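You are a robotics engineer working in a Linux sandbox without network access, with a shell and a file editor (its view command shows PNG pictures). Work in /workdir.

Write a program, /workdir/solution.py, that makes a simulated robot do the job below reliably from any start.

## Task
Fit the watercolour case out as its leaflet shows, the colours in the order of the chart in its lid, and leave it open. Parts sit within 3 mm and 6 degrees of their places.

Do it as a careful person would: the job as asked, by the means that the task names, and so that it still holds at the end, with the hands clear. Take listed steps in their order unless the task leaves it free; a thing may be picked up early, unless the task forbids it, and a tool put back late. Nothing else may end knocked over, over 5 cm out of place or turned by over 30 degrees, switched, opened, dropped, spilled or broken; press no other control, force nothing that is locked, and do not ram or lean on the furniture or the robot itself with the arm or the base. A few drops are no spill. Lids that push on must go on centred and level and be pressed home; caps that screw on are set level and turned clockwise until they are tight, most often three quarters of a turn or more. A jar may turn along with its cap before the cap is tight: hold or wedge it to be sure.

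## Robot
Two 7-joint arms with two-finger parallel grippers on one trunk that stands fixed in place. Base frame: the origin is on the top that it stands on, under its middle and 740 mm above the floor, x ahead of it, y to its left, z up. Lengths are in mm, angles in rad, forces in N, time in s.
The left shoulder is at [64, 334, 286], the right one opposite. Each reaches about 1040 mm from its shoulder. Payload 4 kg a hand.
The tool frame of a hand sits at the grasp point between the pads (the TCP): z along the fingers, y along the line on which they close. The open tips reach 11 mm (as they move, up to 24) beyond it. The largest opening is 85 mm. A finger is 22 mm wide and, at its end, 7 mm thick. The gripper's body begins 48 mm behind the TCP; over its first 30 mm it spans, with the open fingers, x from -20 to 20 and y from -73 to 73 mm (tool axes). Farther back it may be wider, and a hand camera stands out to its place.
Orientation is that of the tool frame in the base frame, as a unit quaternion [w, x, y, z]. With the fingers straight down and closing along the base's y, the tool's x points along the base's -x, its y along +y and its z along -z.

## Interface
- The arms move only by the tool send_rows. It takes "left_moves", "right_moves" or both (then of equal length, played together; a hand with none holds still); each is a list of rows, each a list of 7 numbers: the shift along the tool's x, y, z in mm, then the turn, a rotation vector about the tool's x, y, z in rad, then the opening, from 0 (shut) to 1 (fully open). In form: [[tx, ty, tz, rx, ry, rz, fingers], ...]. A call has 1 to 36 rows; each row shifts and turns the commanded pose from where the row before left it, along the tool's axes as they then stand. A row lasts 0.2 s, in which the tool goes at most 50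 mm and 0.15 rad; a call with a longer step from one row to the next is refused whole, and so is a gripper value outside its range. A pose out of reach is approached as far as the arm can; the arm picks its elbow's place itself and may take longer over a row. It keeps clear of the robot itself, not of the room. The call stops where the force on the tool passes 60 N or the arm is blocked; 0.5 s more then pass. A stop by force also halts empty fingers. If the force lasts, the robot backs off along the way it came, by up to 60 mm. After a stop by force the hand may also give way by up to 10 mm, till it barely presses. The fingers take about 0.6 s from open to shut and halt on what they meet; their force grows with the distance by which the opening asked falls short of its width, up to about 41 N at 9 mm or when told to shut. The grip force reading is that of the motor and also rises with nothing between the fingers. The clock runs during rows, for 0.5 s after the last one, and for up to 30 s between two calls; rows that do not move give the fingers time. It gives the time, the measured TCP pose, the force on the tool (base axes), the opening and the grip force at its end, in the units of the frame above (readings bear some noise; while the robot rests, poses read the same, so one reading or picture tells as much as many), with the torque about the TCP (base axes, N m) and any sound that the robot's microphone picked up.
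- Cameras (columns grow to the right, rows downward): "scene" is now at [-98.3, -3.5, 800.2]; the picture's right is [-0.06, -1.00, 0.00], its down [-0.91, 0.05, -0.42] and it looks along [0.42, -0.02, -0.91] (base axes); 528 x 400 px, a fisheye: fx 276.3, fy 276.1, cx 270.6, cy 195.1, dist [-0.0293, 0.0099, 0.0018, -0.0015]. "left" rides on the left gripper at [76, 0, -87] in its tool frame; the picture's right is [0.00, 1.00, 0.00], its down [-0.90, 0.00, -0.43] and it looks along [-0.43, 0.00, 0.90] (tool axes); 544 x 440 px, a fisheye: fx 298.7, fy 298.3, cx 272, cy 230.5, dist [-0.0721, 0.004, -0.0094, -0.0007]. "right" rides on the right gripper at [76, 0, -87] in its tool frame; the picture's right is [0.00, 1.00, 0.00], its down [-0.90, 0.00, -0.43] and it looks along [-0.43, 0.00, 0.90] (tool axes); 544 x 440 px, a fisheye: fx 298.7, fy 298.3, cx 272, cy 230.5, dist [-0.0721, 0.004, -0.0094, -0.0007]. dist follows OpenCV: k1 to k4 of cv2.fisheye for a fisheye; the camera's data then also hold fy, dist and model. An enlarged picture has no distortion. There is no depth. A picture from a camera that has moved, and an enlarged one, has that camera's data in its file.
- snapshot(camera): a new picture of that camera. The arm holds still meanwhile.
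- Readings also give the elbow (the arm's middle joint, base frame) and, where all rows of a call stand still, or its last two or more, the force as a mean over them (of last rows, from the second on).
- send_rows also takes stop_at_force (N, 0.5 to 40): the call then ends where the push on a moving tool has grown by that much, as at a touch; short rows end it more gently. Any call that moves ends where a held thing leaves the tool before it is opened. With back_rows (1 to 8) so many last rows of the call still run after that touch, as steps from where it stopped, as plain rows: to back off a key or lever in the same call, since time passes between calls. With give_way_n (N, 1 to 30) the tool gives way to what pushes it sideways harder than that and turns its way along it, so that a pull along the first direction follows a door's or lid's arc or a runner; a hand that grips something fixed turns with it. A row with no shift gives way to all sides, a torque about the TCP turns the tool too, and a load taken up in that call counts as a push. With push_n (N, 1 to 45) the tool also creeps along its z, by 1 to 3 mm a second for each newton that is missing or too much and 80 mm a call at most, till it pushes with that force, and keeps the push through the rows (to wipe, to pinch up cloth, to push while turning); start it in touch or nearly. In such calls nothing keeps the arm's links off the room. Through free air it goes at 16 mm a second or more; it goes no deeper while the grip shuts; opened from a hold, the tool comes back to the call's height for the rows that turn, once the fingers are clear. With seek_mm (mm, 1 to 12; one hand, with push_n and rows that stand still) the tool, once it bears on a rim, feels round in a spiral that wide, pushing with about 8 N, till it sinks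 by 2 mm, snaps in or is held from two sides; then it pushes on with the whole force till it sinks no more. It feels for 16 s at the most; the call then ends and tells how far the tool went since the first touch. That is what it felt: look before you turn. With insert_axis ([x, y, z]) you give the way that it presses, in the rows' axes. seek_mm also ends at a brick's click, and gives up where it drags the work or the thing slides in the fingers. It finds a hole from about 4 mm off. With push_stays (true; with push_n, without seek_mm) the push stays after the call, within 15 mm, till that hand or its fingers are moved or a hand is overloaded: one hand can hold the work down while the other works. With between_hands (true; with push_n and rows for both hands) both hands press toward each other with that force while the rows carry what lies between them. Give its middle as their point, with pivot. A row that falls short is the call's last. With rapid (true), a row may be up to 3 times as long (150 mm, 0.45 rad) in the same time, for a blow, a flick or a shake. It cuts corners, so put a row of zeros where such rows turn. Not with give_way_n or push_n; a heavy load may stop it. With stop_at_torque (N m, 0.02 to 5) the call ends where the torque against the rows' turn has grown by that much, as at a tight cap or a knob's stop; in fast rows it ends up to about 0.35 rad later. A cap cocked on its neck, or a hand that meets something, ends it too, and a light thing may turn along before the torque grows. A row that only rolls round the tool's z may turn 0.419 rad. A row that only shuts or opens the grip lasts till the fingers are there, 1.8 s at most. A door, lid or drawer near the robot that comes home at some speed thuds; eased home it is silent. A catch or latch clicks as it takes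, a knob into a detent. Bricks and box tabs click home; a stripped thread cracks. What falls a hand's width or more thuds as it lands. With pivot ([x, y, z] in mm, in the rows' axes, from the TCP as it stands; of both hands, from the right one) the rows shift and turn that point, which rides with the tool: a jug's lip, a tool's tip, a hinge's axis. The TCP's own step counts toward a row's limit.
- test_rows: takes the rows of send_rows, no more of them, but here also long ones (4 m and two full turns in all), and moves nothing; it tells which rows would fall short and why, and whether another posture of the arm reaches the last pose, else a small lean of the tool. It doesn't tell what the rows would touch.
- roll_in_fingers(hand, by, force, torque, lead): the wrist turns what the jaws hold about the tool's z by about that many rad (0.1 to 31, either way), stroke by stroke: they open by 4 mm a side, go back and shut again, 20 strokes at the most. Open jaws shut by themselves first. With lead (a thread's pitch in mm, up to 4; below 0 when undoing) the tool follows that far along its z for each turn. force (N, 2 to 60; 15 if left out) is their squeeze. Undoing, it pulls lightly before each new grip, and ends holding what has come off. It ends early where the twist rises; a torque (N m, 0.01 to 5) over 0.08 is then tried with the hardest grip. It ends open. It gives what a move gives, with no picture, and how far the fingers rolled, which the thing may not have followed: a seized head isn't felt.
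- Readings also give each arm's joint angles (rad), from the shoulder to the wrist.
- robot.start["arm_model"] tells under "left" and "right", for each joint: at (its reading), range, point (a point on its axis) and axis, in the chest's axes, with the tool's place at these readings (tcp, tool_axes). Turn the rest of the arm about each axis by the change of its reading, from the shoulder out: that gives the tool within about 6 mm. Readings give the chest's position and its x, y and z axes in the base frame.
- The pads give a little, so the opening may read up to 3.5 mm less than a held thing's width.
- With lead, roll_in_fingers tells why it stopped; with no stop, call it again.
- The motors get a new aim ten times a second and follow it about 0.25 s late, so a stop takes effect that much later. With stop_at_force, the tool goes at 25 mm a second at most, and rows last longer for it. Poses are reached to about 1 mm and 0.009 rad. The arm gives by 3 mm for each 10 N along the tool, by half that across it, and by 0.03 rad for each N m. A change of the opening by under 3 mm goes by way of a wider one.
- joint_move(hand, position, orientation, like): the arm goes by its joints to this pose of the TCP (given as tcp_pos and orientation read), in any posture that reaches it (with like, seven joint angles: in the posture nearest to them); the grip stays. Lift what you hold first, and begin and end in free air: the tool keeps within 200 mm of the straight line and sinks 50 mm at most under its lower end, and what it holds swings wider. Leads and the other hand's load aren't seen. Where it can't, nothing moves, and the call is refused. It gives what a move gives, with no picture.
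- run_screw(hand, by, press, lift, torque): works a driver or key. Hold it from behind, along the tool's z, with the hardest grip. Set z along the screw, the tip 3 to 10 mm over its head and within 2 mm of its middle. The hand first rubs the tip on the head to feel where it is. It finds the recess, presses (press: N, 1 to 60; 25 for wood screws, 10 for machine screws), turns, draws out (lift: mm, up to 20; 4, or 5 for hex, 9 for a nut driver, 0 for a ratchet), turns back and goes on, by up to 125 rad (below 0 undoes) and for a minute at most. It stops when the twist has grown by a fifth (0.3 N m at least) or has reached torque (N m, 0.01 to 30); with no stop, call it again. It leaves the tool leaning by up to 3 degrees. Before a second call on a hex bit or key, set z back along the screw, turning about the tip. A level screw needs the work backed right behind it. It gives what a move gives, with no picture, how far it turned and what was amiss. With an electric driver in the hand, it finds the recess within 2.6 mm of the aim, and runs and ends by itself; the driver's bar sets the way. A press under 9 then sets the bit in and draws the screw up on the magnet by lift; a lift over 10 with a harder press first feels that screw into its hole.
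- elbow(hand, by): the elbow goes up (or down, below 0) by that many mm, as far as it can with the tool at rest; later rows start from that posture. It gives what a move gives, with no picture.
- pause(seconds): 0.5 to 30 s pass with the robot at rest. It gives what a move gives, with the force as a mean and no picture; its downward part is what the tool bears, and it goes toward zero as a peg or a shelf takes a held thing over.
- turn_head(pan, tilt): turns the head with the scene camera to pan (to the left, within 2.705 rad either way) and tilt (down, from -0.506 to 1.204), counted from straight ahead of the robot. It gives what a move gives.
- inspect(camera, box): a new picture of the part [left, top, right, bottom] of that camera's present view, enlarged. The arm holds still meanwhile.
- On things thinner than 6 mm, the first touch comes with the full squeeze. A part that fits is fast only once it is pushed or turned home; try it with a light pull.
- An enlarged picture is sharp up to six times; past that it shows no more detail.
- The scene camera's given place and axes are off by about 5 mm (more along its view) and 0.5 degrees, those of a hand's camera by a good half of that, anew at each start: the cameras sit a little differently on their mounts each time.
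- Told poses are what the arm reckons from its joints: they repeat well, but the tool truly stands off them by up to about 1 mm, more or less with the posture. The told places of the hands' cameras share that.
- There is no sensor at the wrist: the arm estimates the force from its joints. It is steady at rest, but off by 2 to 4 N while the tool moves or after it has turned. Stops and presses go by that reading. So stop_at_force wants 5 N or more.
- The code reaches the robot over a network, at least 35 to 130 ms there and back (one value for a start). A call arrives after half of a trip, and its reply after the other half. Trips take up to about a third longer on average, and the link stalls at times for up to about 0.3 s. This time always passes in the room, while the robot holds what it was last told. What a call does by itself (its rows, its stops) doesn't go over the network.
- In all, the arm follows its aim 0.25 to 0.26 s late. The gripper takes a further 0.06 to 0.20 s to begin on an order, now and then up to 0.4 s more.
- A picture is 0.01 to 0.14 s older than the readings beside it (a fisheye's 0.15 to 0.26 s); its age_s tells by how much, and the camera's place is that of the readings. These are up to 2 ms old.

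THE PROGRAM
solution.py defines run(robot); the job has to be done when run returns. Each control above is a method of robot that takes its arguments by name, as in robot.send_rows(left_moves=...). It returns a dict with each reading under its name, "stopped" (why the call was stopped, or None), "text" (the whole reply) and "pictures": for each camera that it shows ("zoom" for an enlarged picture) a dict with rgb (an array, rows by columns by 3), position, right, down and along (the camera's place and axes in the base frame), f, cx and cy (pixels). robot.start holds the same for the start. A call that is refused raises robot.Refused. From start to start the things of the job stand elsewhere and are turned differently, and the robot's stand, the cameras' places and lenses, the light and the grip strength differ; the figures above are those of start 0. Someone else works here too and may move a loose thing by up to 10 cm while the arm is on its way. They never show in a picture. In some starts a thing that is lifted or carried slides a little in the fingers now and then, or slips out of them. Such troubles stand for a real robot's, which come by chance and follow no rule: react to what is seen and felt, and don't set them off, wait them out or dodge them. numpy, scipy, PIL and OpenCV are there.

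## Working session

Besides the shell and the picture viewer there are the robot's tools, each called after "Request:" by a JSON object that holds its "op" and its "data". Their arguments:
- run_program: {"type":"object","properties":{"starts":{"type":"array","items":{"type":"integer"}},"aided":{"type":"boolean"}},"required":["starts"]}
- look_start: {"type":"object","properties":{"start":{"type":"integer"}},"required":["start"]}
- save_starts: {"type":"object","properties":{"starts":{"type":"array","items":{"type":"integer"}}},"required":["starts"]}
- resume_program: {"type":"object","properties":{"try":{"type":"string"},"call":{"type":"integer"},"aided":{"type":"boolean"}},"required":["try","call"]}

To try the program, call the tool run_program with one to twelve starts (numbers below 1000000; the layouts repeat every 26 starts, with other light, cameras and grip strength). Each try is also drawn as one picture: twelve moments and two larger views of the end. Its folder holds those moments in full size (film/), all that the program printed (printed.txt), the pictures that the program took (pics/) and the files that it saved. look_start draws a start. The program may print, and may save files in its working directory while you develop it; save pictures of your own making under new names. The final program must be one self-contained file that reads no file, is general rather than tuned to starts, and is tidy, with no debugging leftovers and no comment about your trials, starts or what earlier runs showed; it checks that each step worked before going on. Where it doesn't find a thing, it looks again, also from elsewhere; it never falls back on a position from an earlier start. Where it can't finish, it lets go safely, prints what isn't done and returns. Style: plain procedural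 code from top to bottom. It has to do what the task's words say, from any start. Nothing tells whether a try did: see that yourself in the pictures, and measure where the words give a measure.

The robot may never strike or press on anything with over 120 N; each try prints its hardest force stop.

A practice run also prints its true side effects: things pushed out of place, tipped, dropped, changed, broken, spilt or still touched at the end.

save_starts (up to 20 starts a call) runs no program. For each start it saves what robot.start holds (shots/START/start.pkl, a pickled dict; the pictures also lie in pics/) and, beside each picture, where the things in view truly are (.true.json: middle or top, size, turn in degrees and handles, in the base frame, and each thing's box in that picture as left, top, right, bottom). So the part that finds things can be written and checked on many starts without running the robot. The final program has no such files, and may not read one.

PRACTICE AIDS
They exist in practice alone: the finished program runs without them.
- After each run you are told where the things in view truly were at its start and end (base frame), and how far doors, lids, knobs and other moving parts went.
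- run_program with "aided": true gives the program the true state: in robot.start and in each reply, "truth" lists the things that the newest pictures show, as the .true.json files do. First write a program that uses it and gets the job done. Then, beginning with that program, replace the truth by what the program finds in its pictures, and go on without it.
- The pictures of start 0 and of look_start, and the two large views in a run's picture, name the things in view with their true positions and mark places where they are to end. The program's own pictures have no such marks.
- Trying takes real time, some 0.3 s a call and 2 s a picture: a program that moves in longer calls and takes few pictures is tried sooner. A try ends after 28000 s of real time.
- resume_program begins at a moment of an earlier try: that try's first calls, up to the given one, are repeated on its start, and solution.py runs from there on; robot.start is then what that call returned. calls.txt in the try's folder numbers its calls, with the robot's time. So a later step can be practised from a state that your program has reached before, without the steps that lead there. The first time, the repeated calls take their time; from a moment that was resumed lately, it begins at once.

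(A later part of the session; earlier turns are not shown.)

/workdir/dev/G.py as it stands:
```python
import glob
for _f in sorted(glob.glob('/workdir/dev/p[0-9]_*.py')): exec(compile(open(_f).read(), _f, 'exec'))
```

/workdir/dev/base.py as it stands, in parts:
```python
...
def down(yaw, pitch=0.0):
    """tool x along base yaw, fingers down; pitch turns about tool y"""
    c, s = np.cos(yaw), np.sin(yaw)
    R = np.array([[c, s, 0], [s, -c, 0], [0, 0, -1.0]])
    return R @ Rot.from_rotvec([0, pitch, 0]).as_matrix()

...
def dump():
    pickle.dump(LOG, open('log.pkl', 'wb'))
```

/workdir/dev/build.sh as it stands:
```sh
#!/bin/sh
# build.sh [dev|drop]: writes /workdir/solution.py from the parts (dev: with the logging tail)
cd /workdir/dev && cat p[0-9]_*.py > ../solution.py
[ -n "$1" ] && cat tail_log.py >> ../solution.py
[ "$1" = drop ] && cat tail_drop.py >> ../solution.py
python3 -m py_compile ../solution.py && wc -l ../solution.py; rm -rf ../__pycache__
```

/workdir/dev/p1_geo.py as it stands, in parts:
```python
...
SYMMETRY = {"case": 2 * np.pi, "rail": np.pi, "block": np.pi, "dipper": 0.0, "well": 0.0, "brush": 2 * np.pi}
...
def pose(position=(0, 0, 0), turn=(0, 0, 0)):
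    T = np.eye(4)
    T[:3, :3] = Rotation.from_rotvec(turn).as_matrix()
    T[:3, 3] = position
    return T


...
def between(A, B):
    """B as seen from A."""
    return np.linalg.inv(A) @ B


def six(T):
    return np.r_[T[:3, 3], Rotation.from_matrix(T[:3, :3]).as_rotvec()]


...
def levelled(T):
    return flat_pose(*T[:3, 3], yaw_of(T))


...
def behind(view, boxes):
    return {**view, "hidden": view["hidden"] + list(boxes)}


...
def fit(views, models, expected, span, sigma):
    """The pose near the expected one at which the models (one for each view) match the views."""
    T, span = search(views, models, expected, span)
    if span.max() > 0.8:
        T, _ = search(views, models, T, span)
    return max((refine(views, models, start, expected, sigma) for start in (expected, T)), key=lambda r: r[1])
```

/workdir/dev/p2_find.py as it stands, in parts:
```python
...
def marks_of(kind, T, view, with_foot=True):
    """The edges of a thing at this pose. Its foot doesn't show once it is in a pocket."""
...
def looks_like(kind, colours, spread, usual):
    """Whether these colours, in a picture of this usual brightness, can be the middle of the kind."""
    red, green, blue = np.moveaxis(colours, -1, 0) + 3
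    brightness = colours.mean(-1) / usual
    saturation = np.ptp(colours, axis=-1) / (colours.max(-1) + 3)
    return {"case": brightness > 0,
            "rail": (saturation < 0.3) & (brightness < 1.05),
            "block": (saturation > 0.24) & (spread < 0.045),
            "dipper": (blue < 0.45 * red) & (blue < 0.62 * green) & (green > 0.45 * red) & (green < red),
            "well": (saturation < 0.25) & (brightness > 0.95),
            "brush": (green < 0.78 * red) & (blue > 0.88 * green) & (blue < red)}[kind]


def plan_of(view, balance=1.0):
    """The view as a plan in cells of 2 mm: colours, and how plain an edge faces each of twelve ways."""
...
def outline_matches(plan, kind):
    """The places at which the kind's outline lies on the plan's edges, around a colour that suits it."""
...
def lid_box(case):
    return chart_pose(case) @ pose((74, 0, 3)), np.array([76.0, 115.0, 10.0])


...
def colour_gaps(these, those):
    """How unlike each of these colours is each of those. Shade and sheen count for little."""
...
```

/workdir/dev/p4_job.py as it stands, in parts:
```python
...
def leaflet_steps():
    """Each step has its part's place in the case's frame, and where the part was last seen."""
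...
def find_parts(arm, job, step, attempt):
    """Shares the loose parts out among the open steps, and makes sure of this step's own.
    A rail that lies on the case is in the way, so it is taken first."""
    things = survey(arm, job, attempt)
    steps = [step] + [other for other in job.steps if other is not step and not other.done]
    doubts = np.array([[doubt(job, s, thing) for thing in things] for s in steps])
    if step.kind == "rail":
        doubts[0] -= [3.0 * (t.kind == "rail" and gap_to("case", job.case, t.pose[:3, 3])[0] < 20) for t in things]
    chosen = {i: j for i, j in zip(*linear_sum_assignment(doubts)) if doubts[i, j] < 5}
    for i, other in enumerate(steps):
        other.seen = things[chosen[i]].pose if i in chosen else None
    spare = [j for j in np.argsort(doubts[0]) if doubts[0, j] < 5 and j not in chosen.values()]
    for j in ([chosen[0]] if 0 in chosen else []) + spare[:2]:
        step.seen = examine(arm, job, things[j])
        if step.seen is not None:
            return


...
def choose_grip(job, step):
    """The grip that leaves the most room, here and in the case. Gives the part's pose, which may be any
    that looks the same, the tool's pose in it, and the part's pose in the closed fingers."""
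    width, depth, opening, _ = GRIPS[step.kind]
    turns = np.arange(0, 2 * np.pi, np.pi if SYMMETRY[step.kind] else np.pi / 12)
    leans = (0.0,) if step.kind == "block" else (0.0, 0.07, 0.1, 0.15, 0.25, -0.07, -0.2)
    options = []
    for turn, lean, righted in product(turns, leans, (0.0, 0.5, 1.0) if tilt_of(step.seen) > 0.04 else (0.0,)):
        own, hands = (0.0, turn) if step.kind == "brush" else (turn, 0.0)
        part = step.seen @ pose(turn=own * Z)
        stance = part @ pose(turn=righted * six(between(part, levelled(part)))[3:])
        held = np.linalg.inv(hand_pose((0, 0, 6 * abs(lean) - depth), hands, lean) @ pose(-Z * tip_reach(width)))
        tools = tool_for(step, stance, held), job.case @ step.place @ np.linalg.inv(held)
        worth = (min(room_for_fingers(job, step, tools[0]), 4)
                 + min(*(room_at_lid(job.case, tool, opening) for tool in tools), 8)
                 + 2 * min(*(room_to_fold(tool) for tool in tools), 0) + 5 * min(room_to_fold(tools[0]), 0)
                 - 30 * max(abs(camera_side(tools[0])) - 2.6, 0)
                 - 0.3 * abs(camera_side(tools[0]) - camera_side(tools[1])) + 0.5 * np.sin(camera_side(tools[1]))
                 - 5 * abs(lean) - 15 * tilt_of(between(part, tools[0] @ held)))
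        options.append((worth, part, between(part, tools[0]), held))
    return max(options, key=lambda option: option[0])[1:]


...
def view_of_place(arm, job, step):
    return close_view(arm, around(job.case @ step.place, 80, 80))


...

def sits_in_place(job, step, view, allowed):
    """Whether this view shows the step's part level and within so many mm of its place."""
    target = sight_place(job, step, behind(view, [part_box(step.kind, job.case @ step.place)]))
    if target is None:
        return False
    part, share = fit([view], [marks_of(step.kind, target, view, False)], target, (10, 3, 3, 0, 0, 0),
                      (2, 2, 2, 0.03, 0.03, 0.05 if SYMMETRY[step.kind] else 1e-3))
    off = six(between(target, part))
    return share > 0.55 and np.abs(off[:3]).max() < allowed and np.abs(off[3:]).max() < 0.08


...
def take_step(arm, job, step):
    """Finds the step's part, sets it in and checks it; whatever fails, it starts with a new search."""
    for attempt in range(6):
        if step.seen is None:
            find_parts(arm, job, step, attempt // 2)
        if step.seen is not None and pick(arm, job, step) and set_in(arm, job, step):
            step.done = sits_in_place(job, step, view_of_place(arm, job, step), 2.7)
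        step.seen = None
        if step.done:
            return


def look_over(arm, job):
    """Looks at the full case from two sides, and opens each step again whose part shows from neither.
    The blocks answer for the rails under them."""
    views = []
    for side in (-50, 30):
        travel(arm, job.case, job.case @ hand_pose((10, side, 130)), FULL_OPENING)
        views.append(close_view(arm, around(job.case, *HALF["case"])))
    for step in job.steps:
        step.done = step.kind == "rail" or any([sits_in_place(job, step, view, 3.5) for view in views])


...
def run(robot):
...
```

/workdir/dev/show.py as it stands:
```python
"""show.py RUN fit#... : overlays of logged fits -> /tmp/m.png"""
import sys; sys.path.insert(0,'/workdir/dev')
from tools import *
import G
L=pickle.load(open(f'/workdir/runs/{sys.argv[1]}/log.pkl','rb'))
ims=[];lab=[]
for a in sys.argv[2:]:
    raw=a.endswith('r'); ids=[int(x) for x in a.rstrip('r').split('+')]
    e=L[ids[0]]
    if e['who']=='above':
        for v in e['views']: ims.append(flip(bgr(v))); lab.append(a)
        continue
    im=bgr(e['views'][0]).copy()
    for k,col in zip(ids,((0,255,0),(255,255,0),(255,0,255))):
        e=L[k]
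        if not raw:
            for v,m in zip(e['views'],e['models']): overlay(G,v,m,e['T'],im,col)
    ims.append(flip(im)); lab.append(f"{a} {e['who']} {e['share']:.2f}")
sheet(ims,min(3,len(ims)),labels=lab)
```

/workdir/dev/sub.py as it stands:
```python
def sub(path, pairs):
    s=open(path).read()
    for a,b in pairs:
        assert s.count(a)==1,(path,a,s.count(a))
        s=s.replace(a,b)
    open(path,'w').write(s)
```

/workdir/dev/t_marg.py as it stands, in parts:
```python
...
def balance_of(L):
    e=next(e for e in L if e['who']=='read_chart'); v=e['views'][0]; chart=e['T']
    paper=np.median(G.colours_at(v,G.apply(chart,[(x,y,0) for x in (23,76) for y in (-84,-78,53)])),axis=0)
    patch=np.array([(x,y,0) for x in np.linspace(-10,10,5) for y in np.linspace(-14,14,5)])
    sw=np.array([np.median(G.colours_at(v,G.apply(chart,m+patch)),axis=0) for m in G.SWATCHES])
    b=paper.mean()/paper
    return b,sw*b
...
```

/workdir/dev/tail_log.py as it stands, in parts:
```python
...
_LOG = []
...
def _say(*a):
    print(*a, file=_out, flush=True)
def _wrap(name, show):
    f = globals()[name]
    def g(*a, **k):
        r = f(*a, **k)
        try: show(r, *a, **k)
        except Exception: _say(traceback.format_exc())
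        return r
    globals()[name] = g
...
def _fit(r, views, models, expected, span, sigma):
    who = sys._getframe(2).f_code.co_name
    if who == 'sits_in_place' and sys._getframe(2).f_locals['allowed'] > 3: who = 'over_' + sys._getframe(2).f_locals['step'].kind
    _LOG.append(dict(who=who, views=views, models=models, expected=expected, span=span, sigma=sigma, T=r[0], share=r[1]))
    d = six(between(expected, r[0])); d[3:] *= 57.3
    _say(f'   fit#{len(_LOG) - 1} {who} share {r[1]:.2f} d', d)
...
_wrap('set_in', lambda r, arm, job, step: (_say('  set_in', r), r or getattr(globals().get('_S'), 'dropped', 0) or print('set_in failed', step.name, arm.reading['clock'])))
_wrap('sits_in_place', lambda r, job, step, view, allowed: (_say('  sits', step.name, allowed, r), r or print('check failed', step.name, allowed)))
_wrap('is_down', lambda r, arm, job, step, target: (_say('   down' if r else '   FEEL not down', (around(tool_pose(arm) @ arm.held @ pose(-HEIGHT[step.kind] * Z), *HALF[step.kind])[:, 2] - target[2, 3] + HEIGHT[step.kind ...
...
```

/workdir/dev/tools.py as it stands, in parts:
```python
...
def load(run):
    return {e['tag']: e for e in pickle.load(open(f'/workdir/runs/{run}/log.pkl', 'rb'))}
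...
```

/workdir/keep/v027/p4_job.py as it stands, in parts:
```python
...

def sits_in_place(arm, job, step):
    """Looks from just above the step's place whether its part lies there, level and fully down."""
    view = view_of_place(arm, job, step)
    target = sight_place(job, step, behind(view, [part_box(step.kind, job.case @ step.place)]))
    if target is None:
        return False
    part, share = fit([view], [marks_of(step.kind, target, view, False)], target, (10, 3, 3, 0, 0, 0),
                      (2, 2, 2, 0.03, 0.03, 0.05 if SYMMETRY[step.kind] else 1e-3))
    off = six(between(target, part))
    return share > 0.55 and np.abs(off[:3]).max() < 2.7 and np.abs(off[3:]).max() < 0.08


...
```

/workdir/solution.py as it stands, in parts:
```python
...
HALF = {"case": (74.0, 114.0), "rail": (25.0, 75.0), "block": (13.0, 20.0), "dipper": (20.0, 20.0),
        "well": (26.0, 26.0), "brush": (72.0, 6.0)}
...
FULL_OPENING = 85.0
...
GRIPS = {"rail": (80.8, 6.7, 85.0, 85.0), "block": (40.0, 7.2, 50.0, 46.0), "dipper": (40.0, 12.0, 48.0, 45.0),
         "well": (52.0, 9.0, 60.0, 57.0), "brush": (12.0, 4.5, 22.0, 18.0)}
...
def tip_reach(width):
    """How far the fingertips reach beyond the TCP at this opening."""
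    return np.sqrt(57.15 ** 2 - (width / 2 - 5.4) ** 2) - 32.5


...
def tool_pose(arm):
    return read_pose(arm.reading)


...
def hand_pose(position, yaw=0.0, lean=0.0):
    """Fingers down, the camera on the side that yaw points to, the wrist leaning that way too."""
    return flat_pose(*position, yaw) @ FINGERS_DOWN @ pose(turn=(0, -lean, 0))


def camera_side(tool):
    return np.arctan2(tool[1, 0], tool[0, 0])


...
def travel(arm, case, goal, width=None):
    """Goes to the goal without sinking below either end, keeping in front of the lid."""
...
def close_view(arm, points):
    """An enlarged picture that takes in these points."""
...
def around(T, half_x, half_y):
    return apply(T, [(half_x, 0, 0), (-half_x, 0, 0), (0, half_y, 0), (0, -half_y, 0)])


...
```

```bash
cd /workdir/dev; cat > t_marg2.py <<'EOF'
from t_marg import *
import collections
from multiprocessing import Pool
TR={'rail':[(466,-425),(466,-235)],'block':[(391,-80),(311,-500),(311,-160),(391,-580),(311,-580),(391,-160),(391,-500),(311,-80)],'well':[(231,-160)],'dipper':[(231,-80)],'brush':[(236,-545)]}
def one(run):
    try: L=pickle.load(open(f'{run}/log.pkl','rb')); b,sw=balance_of(L)
    except Exception: return []
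    case=next(e for e in L if e['who']=='case_in')['T']; dy=50*round((case[1,3]+330)/50)
    G.looks_like=lambda kind,c,s,u: s>-1
    out=[]
    for vi,v in enumerate(next(e for e in L if e['who']=='above')['views']):
        p=G.plan_of(G.behind(v,[G.lid_box(case)]),b)
        for kind in TR:
            for m in G.outline_matches(p,kind):
                if m.score<0.56: continue
                d=[np.hypot(m.pose[0,3]-x,m.pose[1,3]-y-dy) for x,y in TR[kind]]
                s=(p.eye[2]-G.PLAN_HEIGHT)/(p.eye[2]-m.pose[2,3]); i,j=np.rint(((m.pose[:2,3]-p.eye[:2])*s+p.eye[:2]-p.corner)/2).astype(int)
                out.append(dict(run=run[-11:],view=vi,kind=kind,true=int(np.argmin(d)) if min(d)<7 else -1,score=float(m.score),colour=m.colour,spread=p.spread[i,j],usual=p.usual,xy=m.pose[:2,3]-[0,dy],gaps=G.colour_gaps(m.colour,sw)[0]))
    return out
if __name__=='__main__':
    runs=sorted(glob.glob('/workdir/runs/02[018]_*'))
    with Pool(2) as P: R=sum(P.map(one,runs),[])
    pickle.dump(R,open('/tmp/marg.pkl','wb'))
EOF
time python3 t_marg2.py; cat > t_marg3.py <<'EOF'
import pickle,numpy as np
np.set_printoptions(suppress=True,precision=2,linewidth=200)
R=pickle.load(open('/tmp/marg.pkl','rb'))
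def feats(r):
    c=r['colour']; red,g,b=c+3
    return [r['score'],np.ptp(c)/(c.max()+3),c.mean()/r['usual'],r['spread']*10,b/red,b/g,g/red]
print('score sat bright spread*10 b/r b/g g/r')
for kind in ('rail','block','well','dipper','brush'):
    for t in sorted({r['true'] for r in R if r['kind']==kind}):
        F=np.array([feats(r) for r in R if r['kind']==kind and r['true']==t])
        print(kind,t,len(F),'min',F.min(0),'max',F.max(0), 'gap %.1f'%max(r['gaps'][t] for r in R if r['kind']==kind and r['true']==t) if kind=='block' and t>=0 else '')
F=[(r['gaps'].min()+15*(.85-r['score']),r) for r in R if r['kind']=='block' and r['true']<0 and r['spread']<.045 and feats(r)[1]<0.24]
for d,r in sorted(F,key=lambda x:x[0])[:12]: print(round(d,1),r['run'],r['xy'].round(),np.array(feats(r)),r['gaps'].argmin())
EOF
python3 t_marg3.py
```

```text
score sat bright spread*10 b/r b/g g/r
rail -1 210 min [0.56 0.04 0.39 0.58 0.77 0.87 0.89] max [0.74 0.23 1.39 2.5  1.23 1.16 1.08] 
rail 0 50 min [0.64 0.07 0.5  0.8  1.07 1.07 1.  ] max [0.8  0.18 1.07 2.25 1.22 1.15 1.08] 
rail 1 52 min [0.66 0.06 0.56 0.94 1.06 1.07 1.  ] max [0.78 0.18 0.92 2.13 1.22 1.14 1.08] 
block -1 686 min [0.56 0.02 0.29 0.14 0.08 0.13 0.54] max [0.79 0.92 1.54 2.97 1.24 1.16 1.09] 
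block 0 26 min [0.75 0.59 1.27 0.02 0.32 0.38 0.82] max [0.8  0.68 1.41 0.09 0.41 0.48 0.9 ] gap 1.3
block 1 52 min [0.77 0.65 0.87 0.04 0.21 0.4  0.52] max [0.83 0.79 1.12 0.26 0.35 0.6  0.6 ] gap 1.4
block 2 52 min [0.79 0.63 0.64 0.04 0.35 1.17 0.29] max [0.85 0.71 0.91 0.2  0.44 1.24 0.37] gap 1.4
block 3 26 min [0.77 0.56 1.16 0.05 0.72 1.72 0.38] max [0.82 0.62 1.3  0.12 0.78 1.92 0.44] gap 1.3
block 4 33 min [0.65 0.56 0.52 0.06 1.49 2.29 0.55] max [0.86 0.65 0.75 1.08 1.63 2.84 0.65] gap 1.1
block 5 52 min [0.75 0.57 0.92 0.04 2.33 2.11 1.11] max [0.85 0.69 1.08 0.13 3.21 2.6  1.23] gap 1.2
block 6 52 min [0.66 0.33 0.7  0.05 1.18 0.67 1.49] max [0.85 0.51 1.07 0.87 1.4  0.83 2.05] gap 1.5
block 7 44 min [0.57 0.25 0.5  0.06 0.58 0.81 0.72] max [0.85 0.42 0.65 0.65 0.75 0.93 0.8 ] gap 1.4
well -1 187 min [0.56 0.05 0.46 0.15 0.19 0.26 0.69] max [0.77 0.81 1.22 0.62 1.23 1.15 1.08] 
well 0 52 min [0.66 0.01 1.34 0.18 1.01 1.01 1.  ] max [0.84 0.09 1.78 0.49 1.1  1.05 1.06] 
dipper -1 517 min [0.56 0.01 0.44 0.04 0.2  0.29 0.29] max [0.76 0.8  1.77 3.09 3.13 2.73 2.03] 
dipper 0 44 min [0.76 0.72 0.39 0.8  0.17 0.25 0.67] max [0.83 0.83 0.83 3.08 0.28 0.36 0.78] 
brush -1 761 min [0.56 0.01 0.53 0.5  0.5  0.72 0.47] max [0.74 0.53 1.49 3.17 1.16 1.12 1.05] 
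brush 0 34 min [0.67 0.36 0.55 1.04 0.51 1.06 0.47] max [0.8  0.53 0.87 2.03 0.7  1.13 0.64] 
4.7 021_start18 [ 462. -479.] [0.77 0.19 1.09 0.23 1.23 1.14 1.08] 5
4.8 021_start19 [218. -49.] [0.61 0.2  1.22 0.35 0.8  0.88 0.92] 7
4.8 021_start26 [ 462. -289.] [0.79 0.14 1.03 0.18 1.17 1.12 1.04] 4
4.9 021_start22 [ 462. -478.] [0.78 0.16 1.02 0.21 1.19 1.13 1.05] 5
4.9 021_start27 [ 463. -481.] [0.74 0.17 1.07 0.27 1.2  1.13 1.07] 5
5.0 028_start33 [ 464. -289.] [0.78 0.15 1.05 0.17 1.18 1.13 1.05] 5
5.0 021_start18 [ 462. -446.] [0.75 0.18 1.14 0.21 1.22 1.14 1.07] 5
5.0 021_start22 [ 464. -287.] [0.79 0.16 1.   0.2  1.2  1.13 1.05] 5
5.0 021_start26 [ 462. -478.] [0.78 0.14 1.05 0.22 1.17 1.12 1.04] 4
5.1 028_start33 [218. -45.] [0.59 0.23 1.09 0.23 0.77 0.86 0.9 ] 7
5.1 028_start30 [ 462. -482.] [0.79 0.15 1.05 0.18 1.18 1.12 1.06] 5
5.1 021_start19 [307. -55.] [0.57 0.2  1.22 0.21 0.8  0.88 0.91] 7
real	0m35.709s
user	1m6.837s
sys	0m1.137s
```

```bash
cd /workdir/dev; cat > _t.py <<'EOF'
from tools import *
import G,glob,warnings; warnings.simplefilter('ignore')
np.set_printoptions(suppress=True,precision=2,linewidth=200)
for run in ('028_start32','028_start33'):
  L=pickle.load(open(f'/workdir/runs/{run}/log.pkl','rb'))
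  for k,e in enumerate(L):
    if e['who']=='above':
        case=G.levelled(L[k+1]['T']); v=e['views'][1]; out=[]
        for step in G.leaflet_steps()[2:]:
            t=case@step.place
            part,share=G.fit([v],[G.marks_of(step.kind,t,v,False)],t,(10,3,3,0,0,0),(2,2,2,.03,.03,.05 if G.SYMMETRY[step.kind] else 1e-3))
            out.append(f"{share:.2f}/{np.abs(G.six(G.between(t,part))[:3]).max():.1f}")
        print(run,k,*out)
EOF
python3 _t.py; python3 show.py 028_start29 114 162 164
```

```text
028_start32 1 0.33/1.1 0.19/1.8 0.22/3.7 0.38/5.9 0.37/0.9 0.22/2.2 0.17/3.3 0.32/5.7 0.51/5.3 0.78/2.2 0.43/10.5
028_start32 79 0.82/0.8 0.89/1.1 0.89/1.1 0.89/1.2 1.00/2.1 1.00/1.8 1.00/1.5 0.48/3.6 0.48/5.6 0.74/3.1 0.41/7.0
028_start32 99 0.80/1.2 0.82/1.2 0.85/1.2 0.82/1.4 0.89/1.2 0.89/0.8 0.89/1.3 0.40/5.5 0.33/1.8 0.58/4.9 0.45/1.2
028_start32 115 0.83/0.7 0.89/1.1 0.89/1.1 0.89/1.2 1.00/2.3 1.00/2.1 1.00/1.2 1.00/1.5 0.46/5.1 0.77/3.2 0.44/3.1
028_start33 1 0.33/1.1 0.17/2.5 0.15/1.5 0.30/5.8 0.36/1.2 0.19/0.7 0.15/2.9 0.33/6.2 0.45/5.2 0.73/2.2 0.44/10.6
028_start33 17 0.44/3.5 0.42/2.8 0.42/5.7 0.44/5.1 0.34/2.0 0.18/3.2 0.18/4.1 0.34/5.4 0.46/5.2 0.70/3.0 0.42/9.7Traceback (most recent call last):
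  File "/workdir/dev/show.py", line 9, in <module>
    e=L[ids[0]]
      ~^^^^^^^^
IndexError: list index out of range
```

View /tmp/m.png

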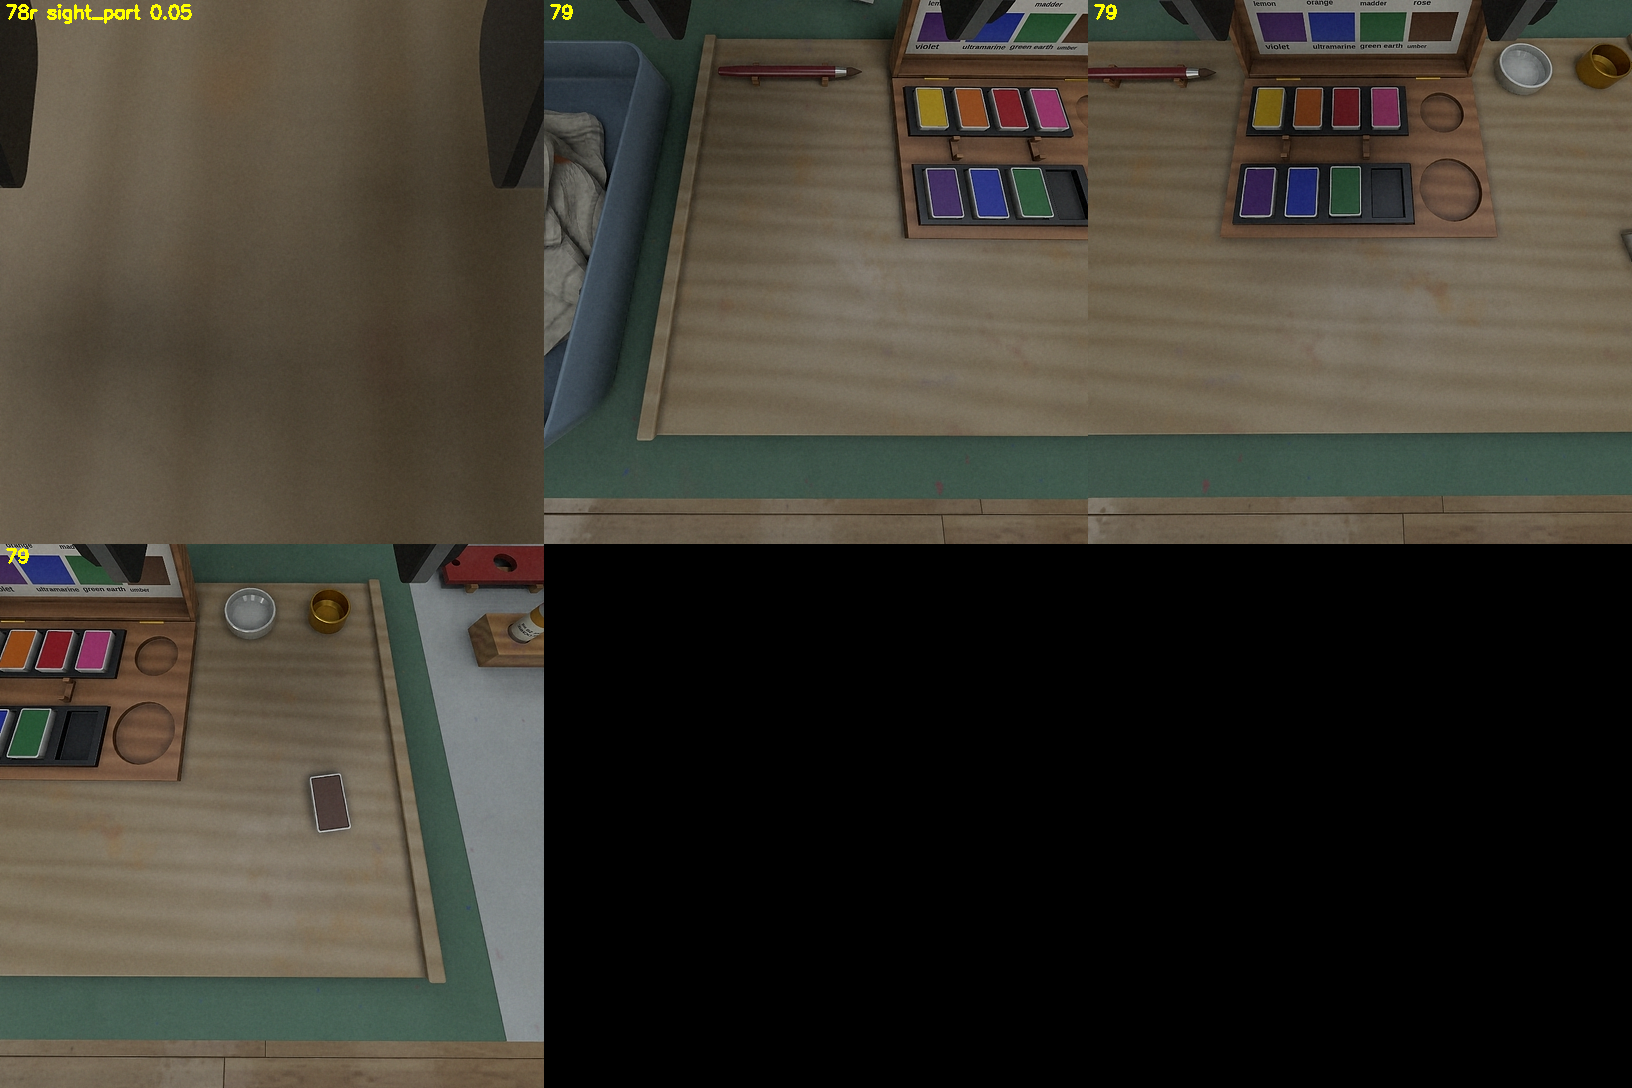

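```bash
cd /workdir/dev; cat > _e.py <<'EOF'
from sub import sub
sub('p2_find.py',[
('(brightness < 1.05)','(brightness < 1.25)'),
('''"block": (saturation > 0.24) & (spread < 0.045),''','''"block": ((saturation > 0.24) | (red > 1.1 * blue)) & (spread < 0.045),'''),
])
sub('p4_job.py',[
('''    for i, other in enumerate(steps):
        other.seen = things[chosen[i]].pose if i in chosen else None
''','''    for i, j in chosen.items():
        steps[i].seen = things[j].pose
'''),
('- 0.3 * abs(camera_side(tools[0]) - camera_side(tools[1]))','- abs(camera_side(tools[0]) - camera_side(tools[1]))'),
('''def sits_in_place(job, step, view, allowed):
    """Whether this view shows the step's part level and within so many mm of its place."""
''','''def sits_in_place(arm, job, step):
    """Looks from just above the step's place whether its part lies there, level and fully down."""
    view = view_of_place(arm, job, step)
'''),
('.max() < allowed and','.max() < 2.7 and'),
('''            step.done = sits_in_place(job, step, view_of_place(arm, job, step), 2.7)
''','''            step.done, step.checked_from = sits_in_place(arm, job, step), tool_pose(arm)
'''),
('''    """Looks at the full case from two sides, and opens each step again whose part shows from neither.
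    The blocks answer for the rails under them."""
    views = []
    for side in (-50, 30):
        travel(arm, job.case, job.case @ hand_pose((10, side, 130)), FULL_OPENING)
        views.append(close_view(arm, around(job.case, *HALF["case"])))
    for step in job.steps:
        step.done = step.kind == "rail" or any([sits_in_place(job, step, view, 3.5) for view in views])
''','''    """Checks each part in the full case once more. The blocks answer for the rails under them."""
    for step in job.steps:
        if step.kind != "rail":
            travel(arm, job.case, step.checked_from, GRIPS[step.kind][3])
            step.done = sits_in_place(arm, job, step)
'''),
])
sub('tail_log.py',[('''_wrap('sits_in_place', lambda r, job, step, view, allowed: (_say('  sits', step.name, allowed, r), r or print('check failed', step.name, allowed)))''',
'''_wrap('sits_in_place', lambda r, arm, job, step: (_say('  sits', step.name, r), r or print('check failed', step.name, arm.reading['clock'])))'''),
("sys._getframe(2).f_locals['allowed'] > 3","sys._getframe(2).f_locals['step'].done")])
EOF
python3 _e.py && cat > tail_neg.py <<'EOF'


_take = take_step
def take_step(arm, job, step):
    if job.case is not None:
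        width, depth, _, opening = GRIPS[step.kind]
        travel(arm, job.case, job.case @ step.place @ hand_pose((0, 0, 36 - step.place[2, 3] + tip_reach(opening))), opening)
        r = sits_in_place(arm, job, step)
        e = _LOG[-1]
        print('EMPTY', step.name, r, round(e['share'], 2), six(between(e['expected'], e['T'])))
    _take(arm, job, step)
EOF
./build.sh dev && cat tail_neg.py >> ../solution.py; awk 'length>120{print FILENAME": "FNR}' p*.py; grep -n "def find_parts" -A20 p4_job.py
```

```text
1100 ../solution.py
89:def find_parts(arm, job, step, attempt):
90-    """Shares the loose parts out among the open steps, and makes sure of this step's own.
91-    A rail that lies on the case is in the way, so it is taken first."""
92-    things = survey(arm, job, attempt)
93-    steps = [step] + [other for other in job.steps if other is not step and not other.done]
94-    doubts = np.array([[doubt(job, s, thing) for thing in things] for s in steps])
95-    if step.kind == "rail":
96-        doubts[0] -= [3.0 * (t.kind == "rail" and gap_to("case", job.case, t.pose[:3, 3])[0] < 20) for t in things]
97-    chosen = {i: j for i, j in zip(*linear_sum_assignment(doubts)) if doubts[i, j] < 5}
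98-    for i, j in chosen.items():
99-        steps[i].seen = things[j].pose
100-    spare = [j for j in np.argsort(doubts[0]) if doubts[0, j] < 5 and j not in chosen.values()]
101-    for j in ([chosen[0]] if 0 in chosen else []) + spare[:2]:
102-        step.seen = examine(arm, job, things[j])
103-        if step.seen is not None:
104-            return
105-
106-
107-# ---------------------------------------------------------------- picking a part up
108-def room_at_lid(case, tool, width):
109-    lid, half = lid_box(case)
```

Request:
{"op": "run_program", "data": {"starts": [32], "aided": true}}

```text
start 32: the program ran to its end; ended at 417 s after 356 calls; force stops 0; side effects: none; picture: runs/029_start32/film.png
truly, at the start (base frame, mm): pan rail middle [466.0, -425.0, 15.0], turned 90.0 degrees; pan rail middle [466.0, -235.0, 15.0], turned 90.0 degrees; watercolour block middle [391.0, -80.0, 17.0], turned 90.0 degrees; watercolour block middle [311.0, -500.0, 17.0], turned 96.0 degrees; watercolour block middle [311.0, -160.0, 17.0], turned 85.0 degrees; watercolour block middle [391.0, -580.0, 17.0], turned 88.0 degrees; watercolour block middle [311.0, -580.0, 17.0], turned 97.0 degrees; watercolour block middle [391.0, -160.0, 17.0], turned 86.0 degrees; watercolour block middle [391.0, -500.0, 17.0], turned 86.0 degrees; watercolour block middle [311.0, -80.0, 17.0], turned 97.0 degrees; mixing well middle [231.0, -160.0, 18.0], turned 90.0 degrees; brass dipper middle [231.0, -80.0, 22.0], turned 90.0 degrees; travel brush middle [236.0, -545.0, 23.0], turned 90.0 degrees; painting t-shirt middle [362.0, -774.0, 38.0], its own corners (two of the hem, then the upper outer ends) [[370.0, -854.0, 6.0], [359.0, -782.0,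 5.0], [460.0, -725.0, 5.0], [286.0, -829.0, 5.0]], the middle of its top edge [386.0, -686.0, 12.0], 20% lying open; basket middle [371.0, -778.0, 35.0], turned 0.0 degrees; empty paint tube middle [261.0, 98.0, 45.0], turned 90.0 degrees
truly, at the end (base frame, mm): pan rail middle [276.0, -358.0, 21.0], turned 90.0 degrees; pan rail middle [354.0, -358.0, 21.0], turned 90.0 degrees; watercolour block middle [275.0, -411.0, 27.0], turned 90.0 degrees; watercolour block middle [276.0, -376.0, 27.0], turned 91.0 degrees; watercolour block middle [276.0, -339.0, 27.0], turned 90.0 degrees; watercolour block middle [276.0, -303.0, 27.0], turned 90.0 degrees; watercolour block middle [353.0, -412.0, 27.0], turned 90.0 degrees; watercolour block middle [354.0, -376.0, 27.0], turned 89.0 degrees; watercolour block middle [354.0, -340.0, 27.0], turned 90.0 degrees; watercolour block middle [354.0, -305.0, 27.0], turned 90.0 degrees; mixing well middle [351.0, -249.0, 24.0], turned 89.0 degrees; brass dipper middle [279.0, -249.0, 28.0], turned 90.0 degrees; travel brush middle [314.0, -359.0, 32.0], turned 90.0 degrees; watercolour case lid middle [203.0, -328.0, 88.0], turned to 105.0 degrees (shut 0.0, open 105.0); watercolour case middle [315.0, -329.0, 22.0], turned 90.0 degrees; paint box board middle [351.0, -330.0, 13.0], turned 90.0 degrees
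truly, parts that move: watercolour case lid turns from 0 (shut) to 105 (open) degrees: 105 at the start, 105 to 105 on the way, 105 at the end
check failed front rail 53.1
EMPTY front rail False 0.51 [ 1.45 -0.71 -2.04  0.01  0.03 -0.01]
check failed colour 1 of the chart 85.6
EMPTY colour 1 of the chart False 0.53 [ 4.35 -0.79  1.76 -0.   -0.02 -0.  ]
check failed colour 2 of the chart 112.8
EMPTY colour 2 of the chart False 0.43 [-8.7  -0.73  3.1  -0.02 -0.01  0.01]
check failed colour 3 of the chart 135.6
EMPTY colour 3 of the chart False 0.5 [ 2.77 -0.14 -0.89  0.   -0.01  0.  ]
check failed colour 4 of the chart 159.2
EMPTY colour 4 of the chart False 0.44 [-8.76 -0.97  3.47 -0.01  0.    0.01]
check failed colour 5 of the chart 185.7
EMPTY colour 5 of the chart False 0.49 [ 2.72  0.05 -1.09 -0.   -0.   -0.  ]
check failed colour 6 of the chart 208.3
EMPTY colour 6 of the chart False 0.47 [ 1.83  0.15 -1.34 -0.   -0.01  0.  ]
check failed colour 7 of the chart 234.2
EMPTY colour 7 of the chart False 0.43 [-8.23 -0.57  3.7  -0.01  0.    0.01]
check failed colour 8 of the chart 260.8
EMPTY colour 8 of the chart False 0.46 [-8.28 -1.16  3.62 -0.01  0.02  0.01]
check failed dipper 287.9
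EMPTY dipper False 0.25 [-3.26 -0.87  2.07  0.02  0.   -0.  ]
check failed well 314.2
EMPTY well False 0.39 [ 3.18  0.13 -3.43  0.03  0.   -0.  ]
set_in failed well 327.1
check failed brush 371.7
EMPTY brush False 0.21 [-1.86  0.61 -0.81  0.   -0.03  0.  ]
The case is fitted out and stands open.
```

```bash
cd /workdir/dev; python3 stats.py 029 | grep -E "over|start32 "; grep -A45 -m1 "^well grip" ../runs/029_start32/trace.txt | cut -c1-170
```

```text
029_start32 survey
over_block      brush   n=  8 share min 0.94 (029_start32#158) med 0.99 mean [ 0.5  -0.05  0.59 -0.12  0.08  0.02] max [0.96 0.82 0.84 0.33 0.44 0.82]
over_brush      brush   n=  1 share min 0.87 (029_start32#173) med 0.87 mean [-0.6   0.88  0.91 -0.03 -0.39 -0.04] max [0.6  0.88 0.91 0.03 0.39 0.04]
over_dipper     brush   n=  1 share min 0.83 (029_start32#169) med 0.83 mean [-0.08 -0.11  0.08  0.03  0.65  0.  ] max [0.08 0.11 0.08 0.03 0.65 0.  ]
over_well       brush   n=  1 share min 0.90 (029_start32#171) med 0.90 mean [ 0.6  -0.33  0.54 -0.12  0.26  0.  ] max [0.6  0.33 0.54 0.12 0.26 0.  ]
well grip yaw 90 lean 0.07 off 0.0
   fit#122 sight_part share 0.86 d [-1.18 -1.25  0.82  0.05  0.14  0.  ]
  part [ 230.51 -160.64   27.82   90.01    0.15]
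   settle [ 0.2   0.29 -0.02] 0.0042 F [ 2.   1.5 -1.3]
   move lower t 322.6 stopped None guard tcp [ 229.5 -158.9   39.2] F [ 1.  -0.9 -0.8] w 60.1 []
   lowered to 40.0 short by -0.8
   move pick t 323.5 stopped None  tcp [ 229.5 -158.9   39.5] F [ 1.9 -0.4  1.3] w 52.1 []
   move travel t 327.1 stopped stopped in row 8 (right hand): the held thing left the tool; the comma  tcp [ 342.4 -222.    78.1] F [ 0.9 -2.7  0.3] w 42.0 []
  set_in False
   fit#124 case_in share 0.83 d [ 0.08 -0.33  0.39 -0.01 -0.07  0.44]
   fit#125 examine share 0.92 d [ 3.03 -2.23  6.49  0.05  0.31  0.  ]
   fit#126 examine share 0.92 d [1.22 1.23 0.49 0.05 0.3  0.  ]
   fit#127 examine share 0.92 d [-0.58  4.69 -5.5   0.05  0.3   0.  ]
   fit#128 examine share 0.92 d [ -2.38   8.16 -11.49   0.05   0.29  -0.  ]
   fit#129 examine share 0.30 d [ 1.37  7.65 -5.44  0.24 -7.37  0.02]
   fit#130 examine share 0.26 d [  1.93   7.68  -0.53 -14.52  -2.89  -0.  ]
SURVEY 0 [ 314.93 -329.07   22.06   -0.23    0.  ] [[316, -160, 28], [233, -545, 23]]
well grip yaw 90 lean -0.0 off 0.0
   fit#131 sight_part share 0.89 d [-0.11 -0.55  0.16 -0.01  0.11 -0.  ]
  part [ 316.14 -159.93   27.67   90.01    0.11]
   settle [ 0.94 -0.47  0.17] 0.0028 F [ 2.2 -1.8 -0.1]
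   move lower t 355.9 stopped None guard tcp [ 316.  -159.8   39.7] F [-1.1  1.2 -0.1] w 60.5 []
   lowered to 39.5 short by 0.2
   move pick t 357.0 stopped None  tcp [ 316.1 -159.8   39.8] F [-1.   1.3  1.1] w 52.1 []
   fit#132 sight_held share 0.87 d [-0.31  0.09 -0.46  0.02  0.65  0.  ]
   fit#133 sight_place share 0.95 d [ 0.33 -0.08 -0.    0.01  0.04 -0.17]
  place [ 350.93 -249.4    33.06   89.61    0.  ]
   move lower t 363.6 stopped None guard tcp [ 350.9 -249.    55.1] F [0.7 1.7 0.7] w 52.1 []
   lowered to 55.2 short by -0.1
   settle [-0.01 -0.25  0.06] 0.0013 F [0.7 1.7 0.7]
   move lower t 366.0 stopped None guard tcp [ 351.2 -249.    45.6] F [-0.9 -2.1  5.4] w 52.1 []
   lowered to 44.2 short by 1.4
   fit#134 sight_held share 0.84 d [ 0.27  0.02  0.26 -0.04  0.63  0.  ]
   down [0.2 0.6 0.4 0.4]
   move let_go t 367.8 stopped None  tcp [ 350.8 -248.8   44.6] F [-0.2 -0.1 -1.8] w 56.7 []
  set_in True
   fit#135 sight_place share 0.94 d [ 0.01 -0.29 -0.    0.09 -0.02  0.18]
  place [ 350.69 -249.61   33.06   89.78    0.  ]
   fit#136 sits_in_place share 0.90 d [ 0.62 -0.4   0.43 -0.07  0.32 -0.  ]
  sits well True
   fit#137 sight_place share 0.67 d [ 0.1   0.44 -0.   -0.02  0.06 -0.45]
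  place [ 315.05 -358.02   32.06   89.33    0.  ]
   fit#138 sits_in_place share 0.21 d [-1.86  0.61 -0.81  0.01 -1.7   0.25]
  sits brush False
brush grip yaw 90 lean -0.07 off 0.0
   fit#139 sight_part share 0.94 d [-0.07 -2.74  0.29  0.    0.06  0.42]
```

```bash
cd /workdir/dev; cat > _e.py <<'EOF'
from sub import sub
sub('p4_job.py',[('return share > 0.55 and np.abs(off[:3])','return share > 0.65 and np.abs(off[:3])')])
EOF
python3 _e.py && ./build.sh dev; ls ../runs/029_start32 ../runs/029_start32/film; ls ../runs/029_start32/pics | tail -4; cat ../runs/029_start32/printed.txt | tail -2
```

```text
1100 ../solution.py
../runs/029_start32:
calls.txt
film
film.png
log.pkl
pics
printed.txt
solution.py
trace.txt

../runs/029_start32/film:
00_0s.png
01_31s.png
02_49s.png
03_71s.png
04_96s.png
05_121s.png
06_147s.png
07_186s.png
08_233s.png
09_291s.png
10_344s.png
11_417s.png
393_zoom.json
393_zoom.png
395_zoom.json
395_zoom.png
EMPTY brush False 0.21 [-1.86  0.61 -0.81  0.   -0.03  0.  ]
The case is fitted out and stands open.
```

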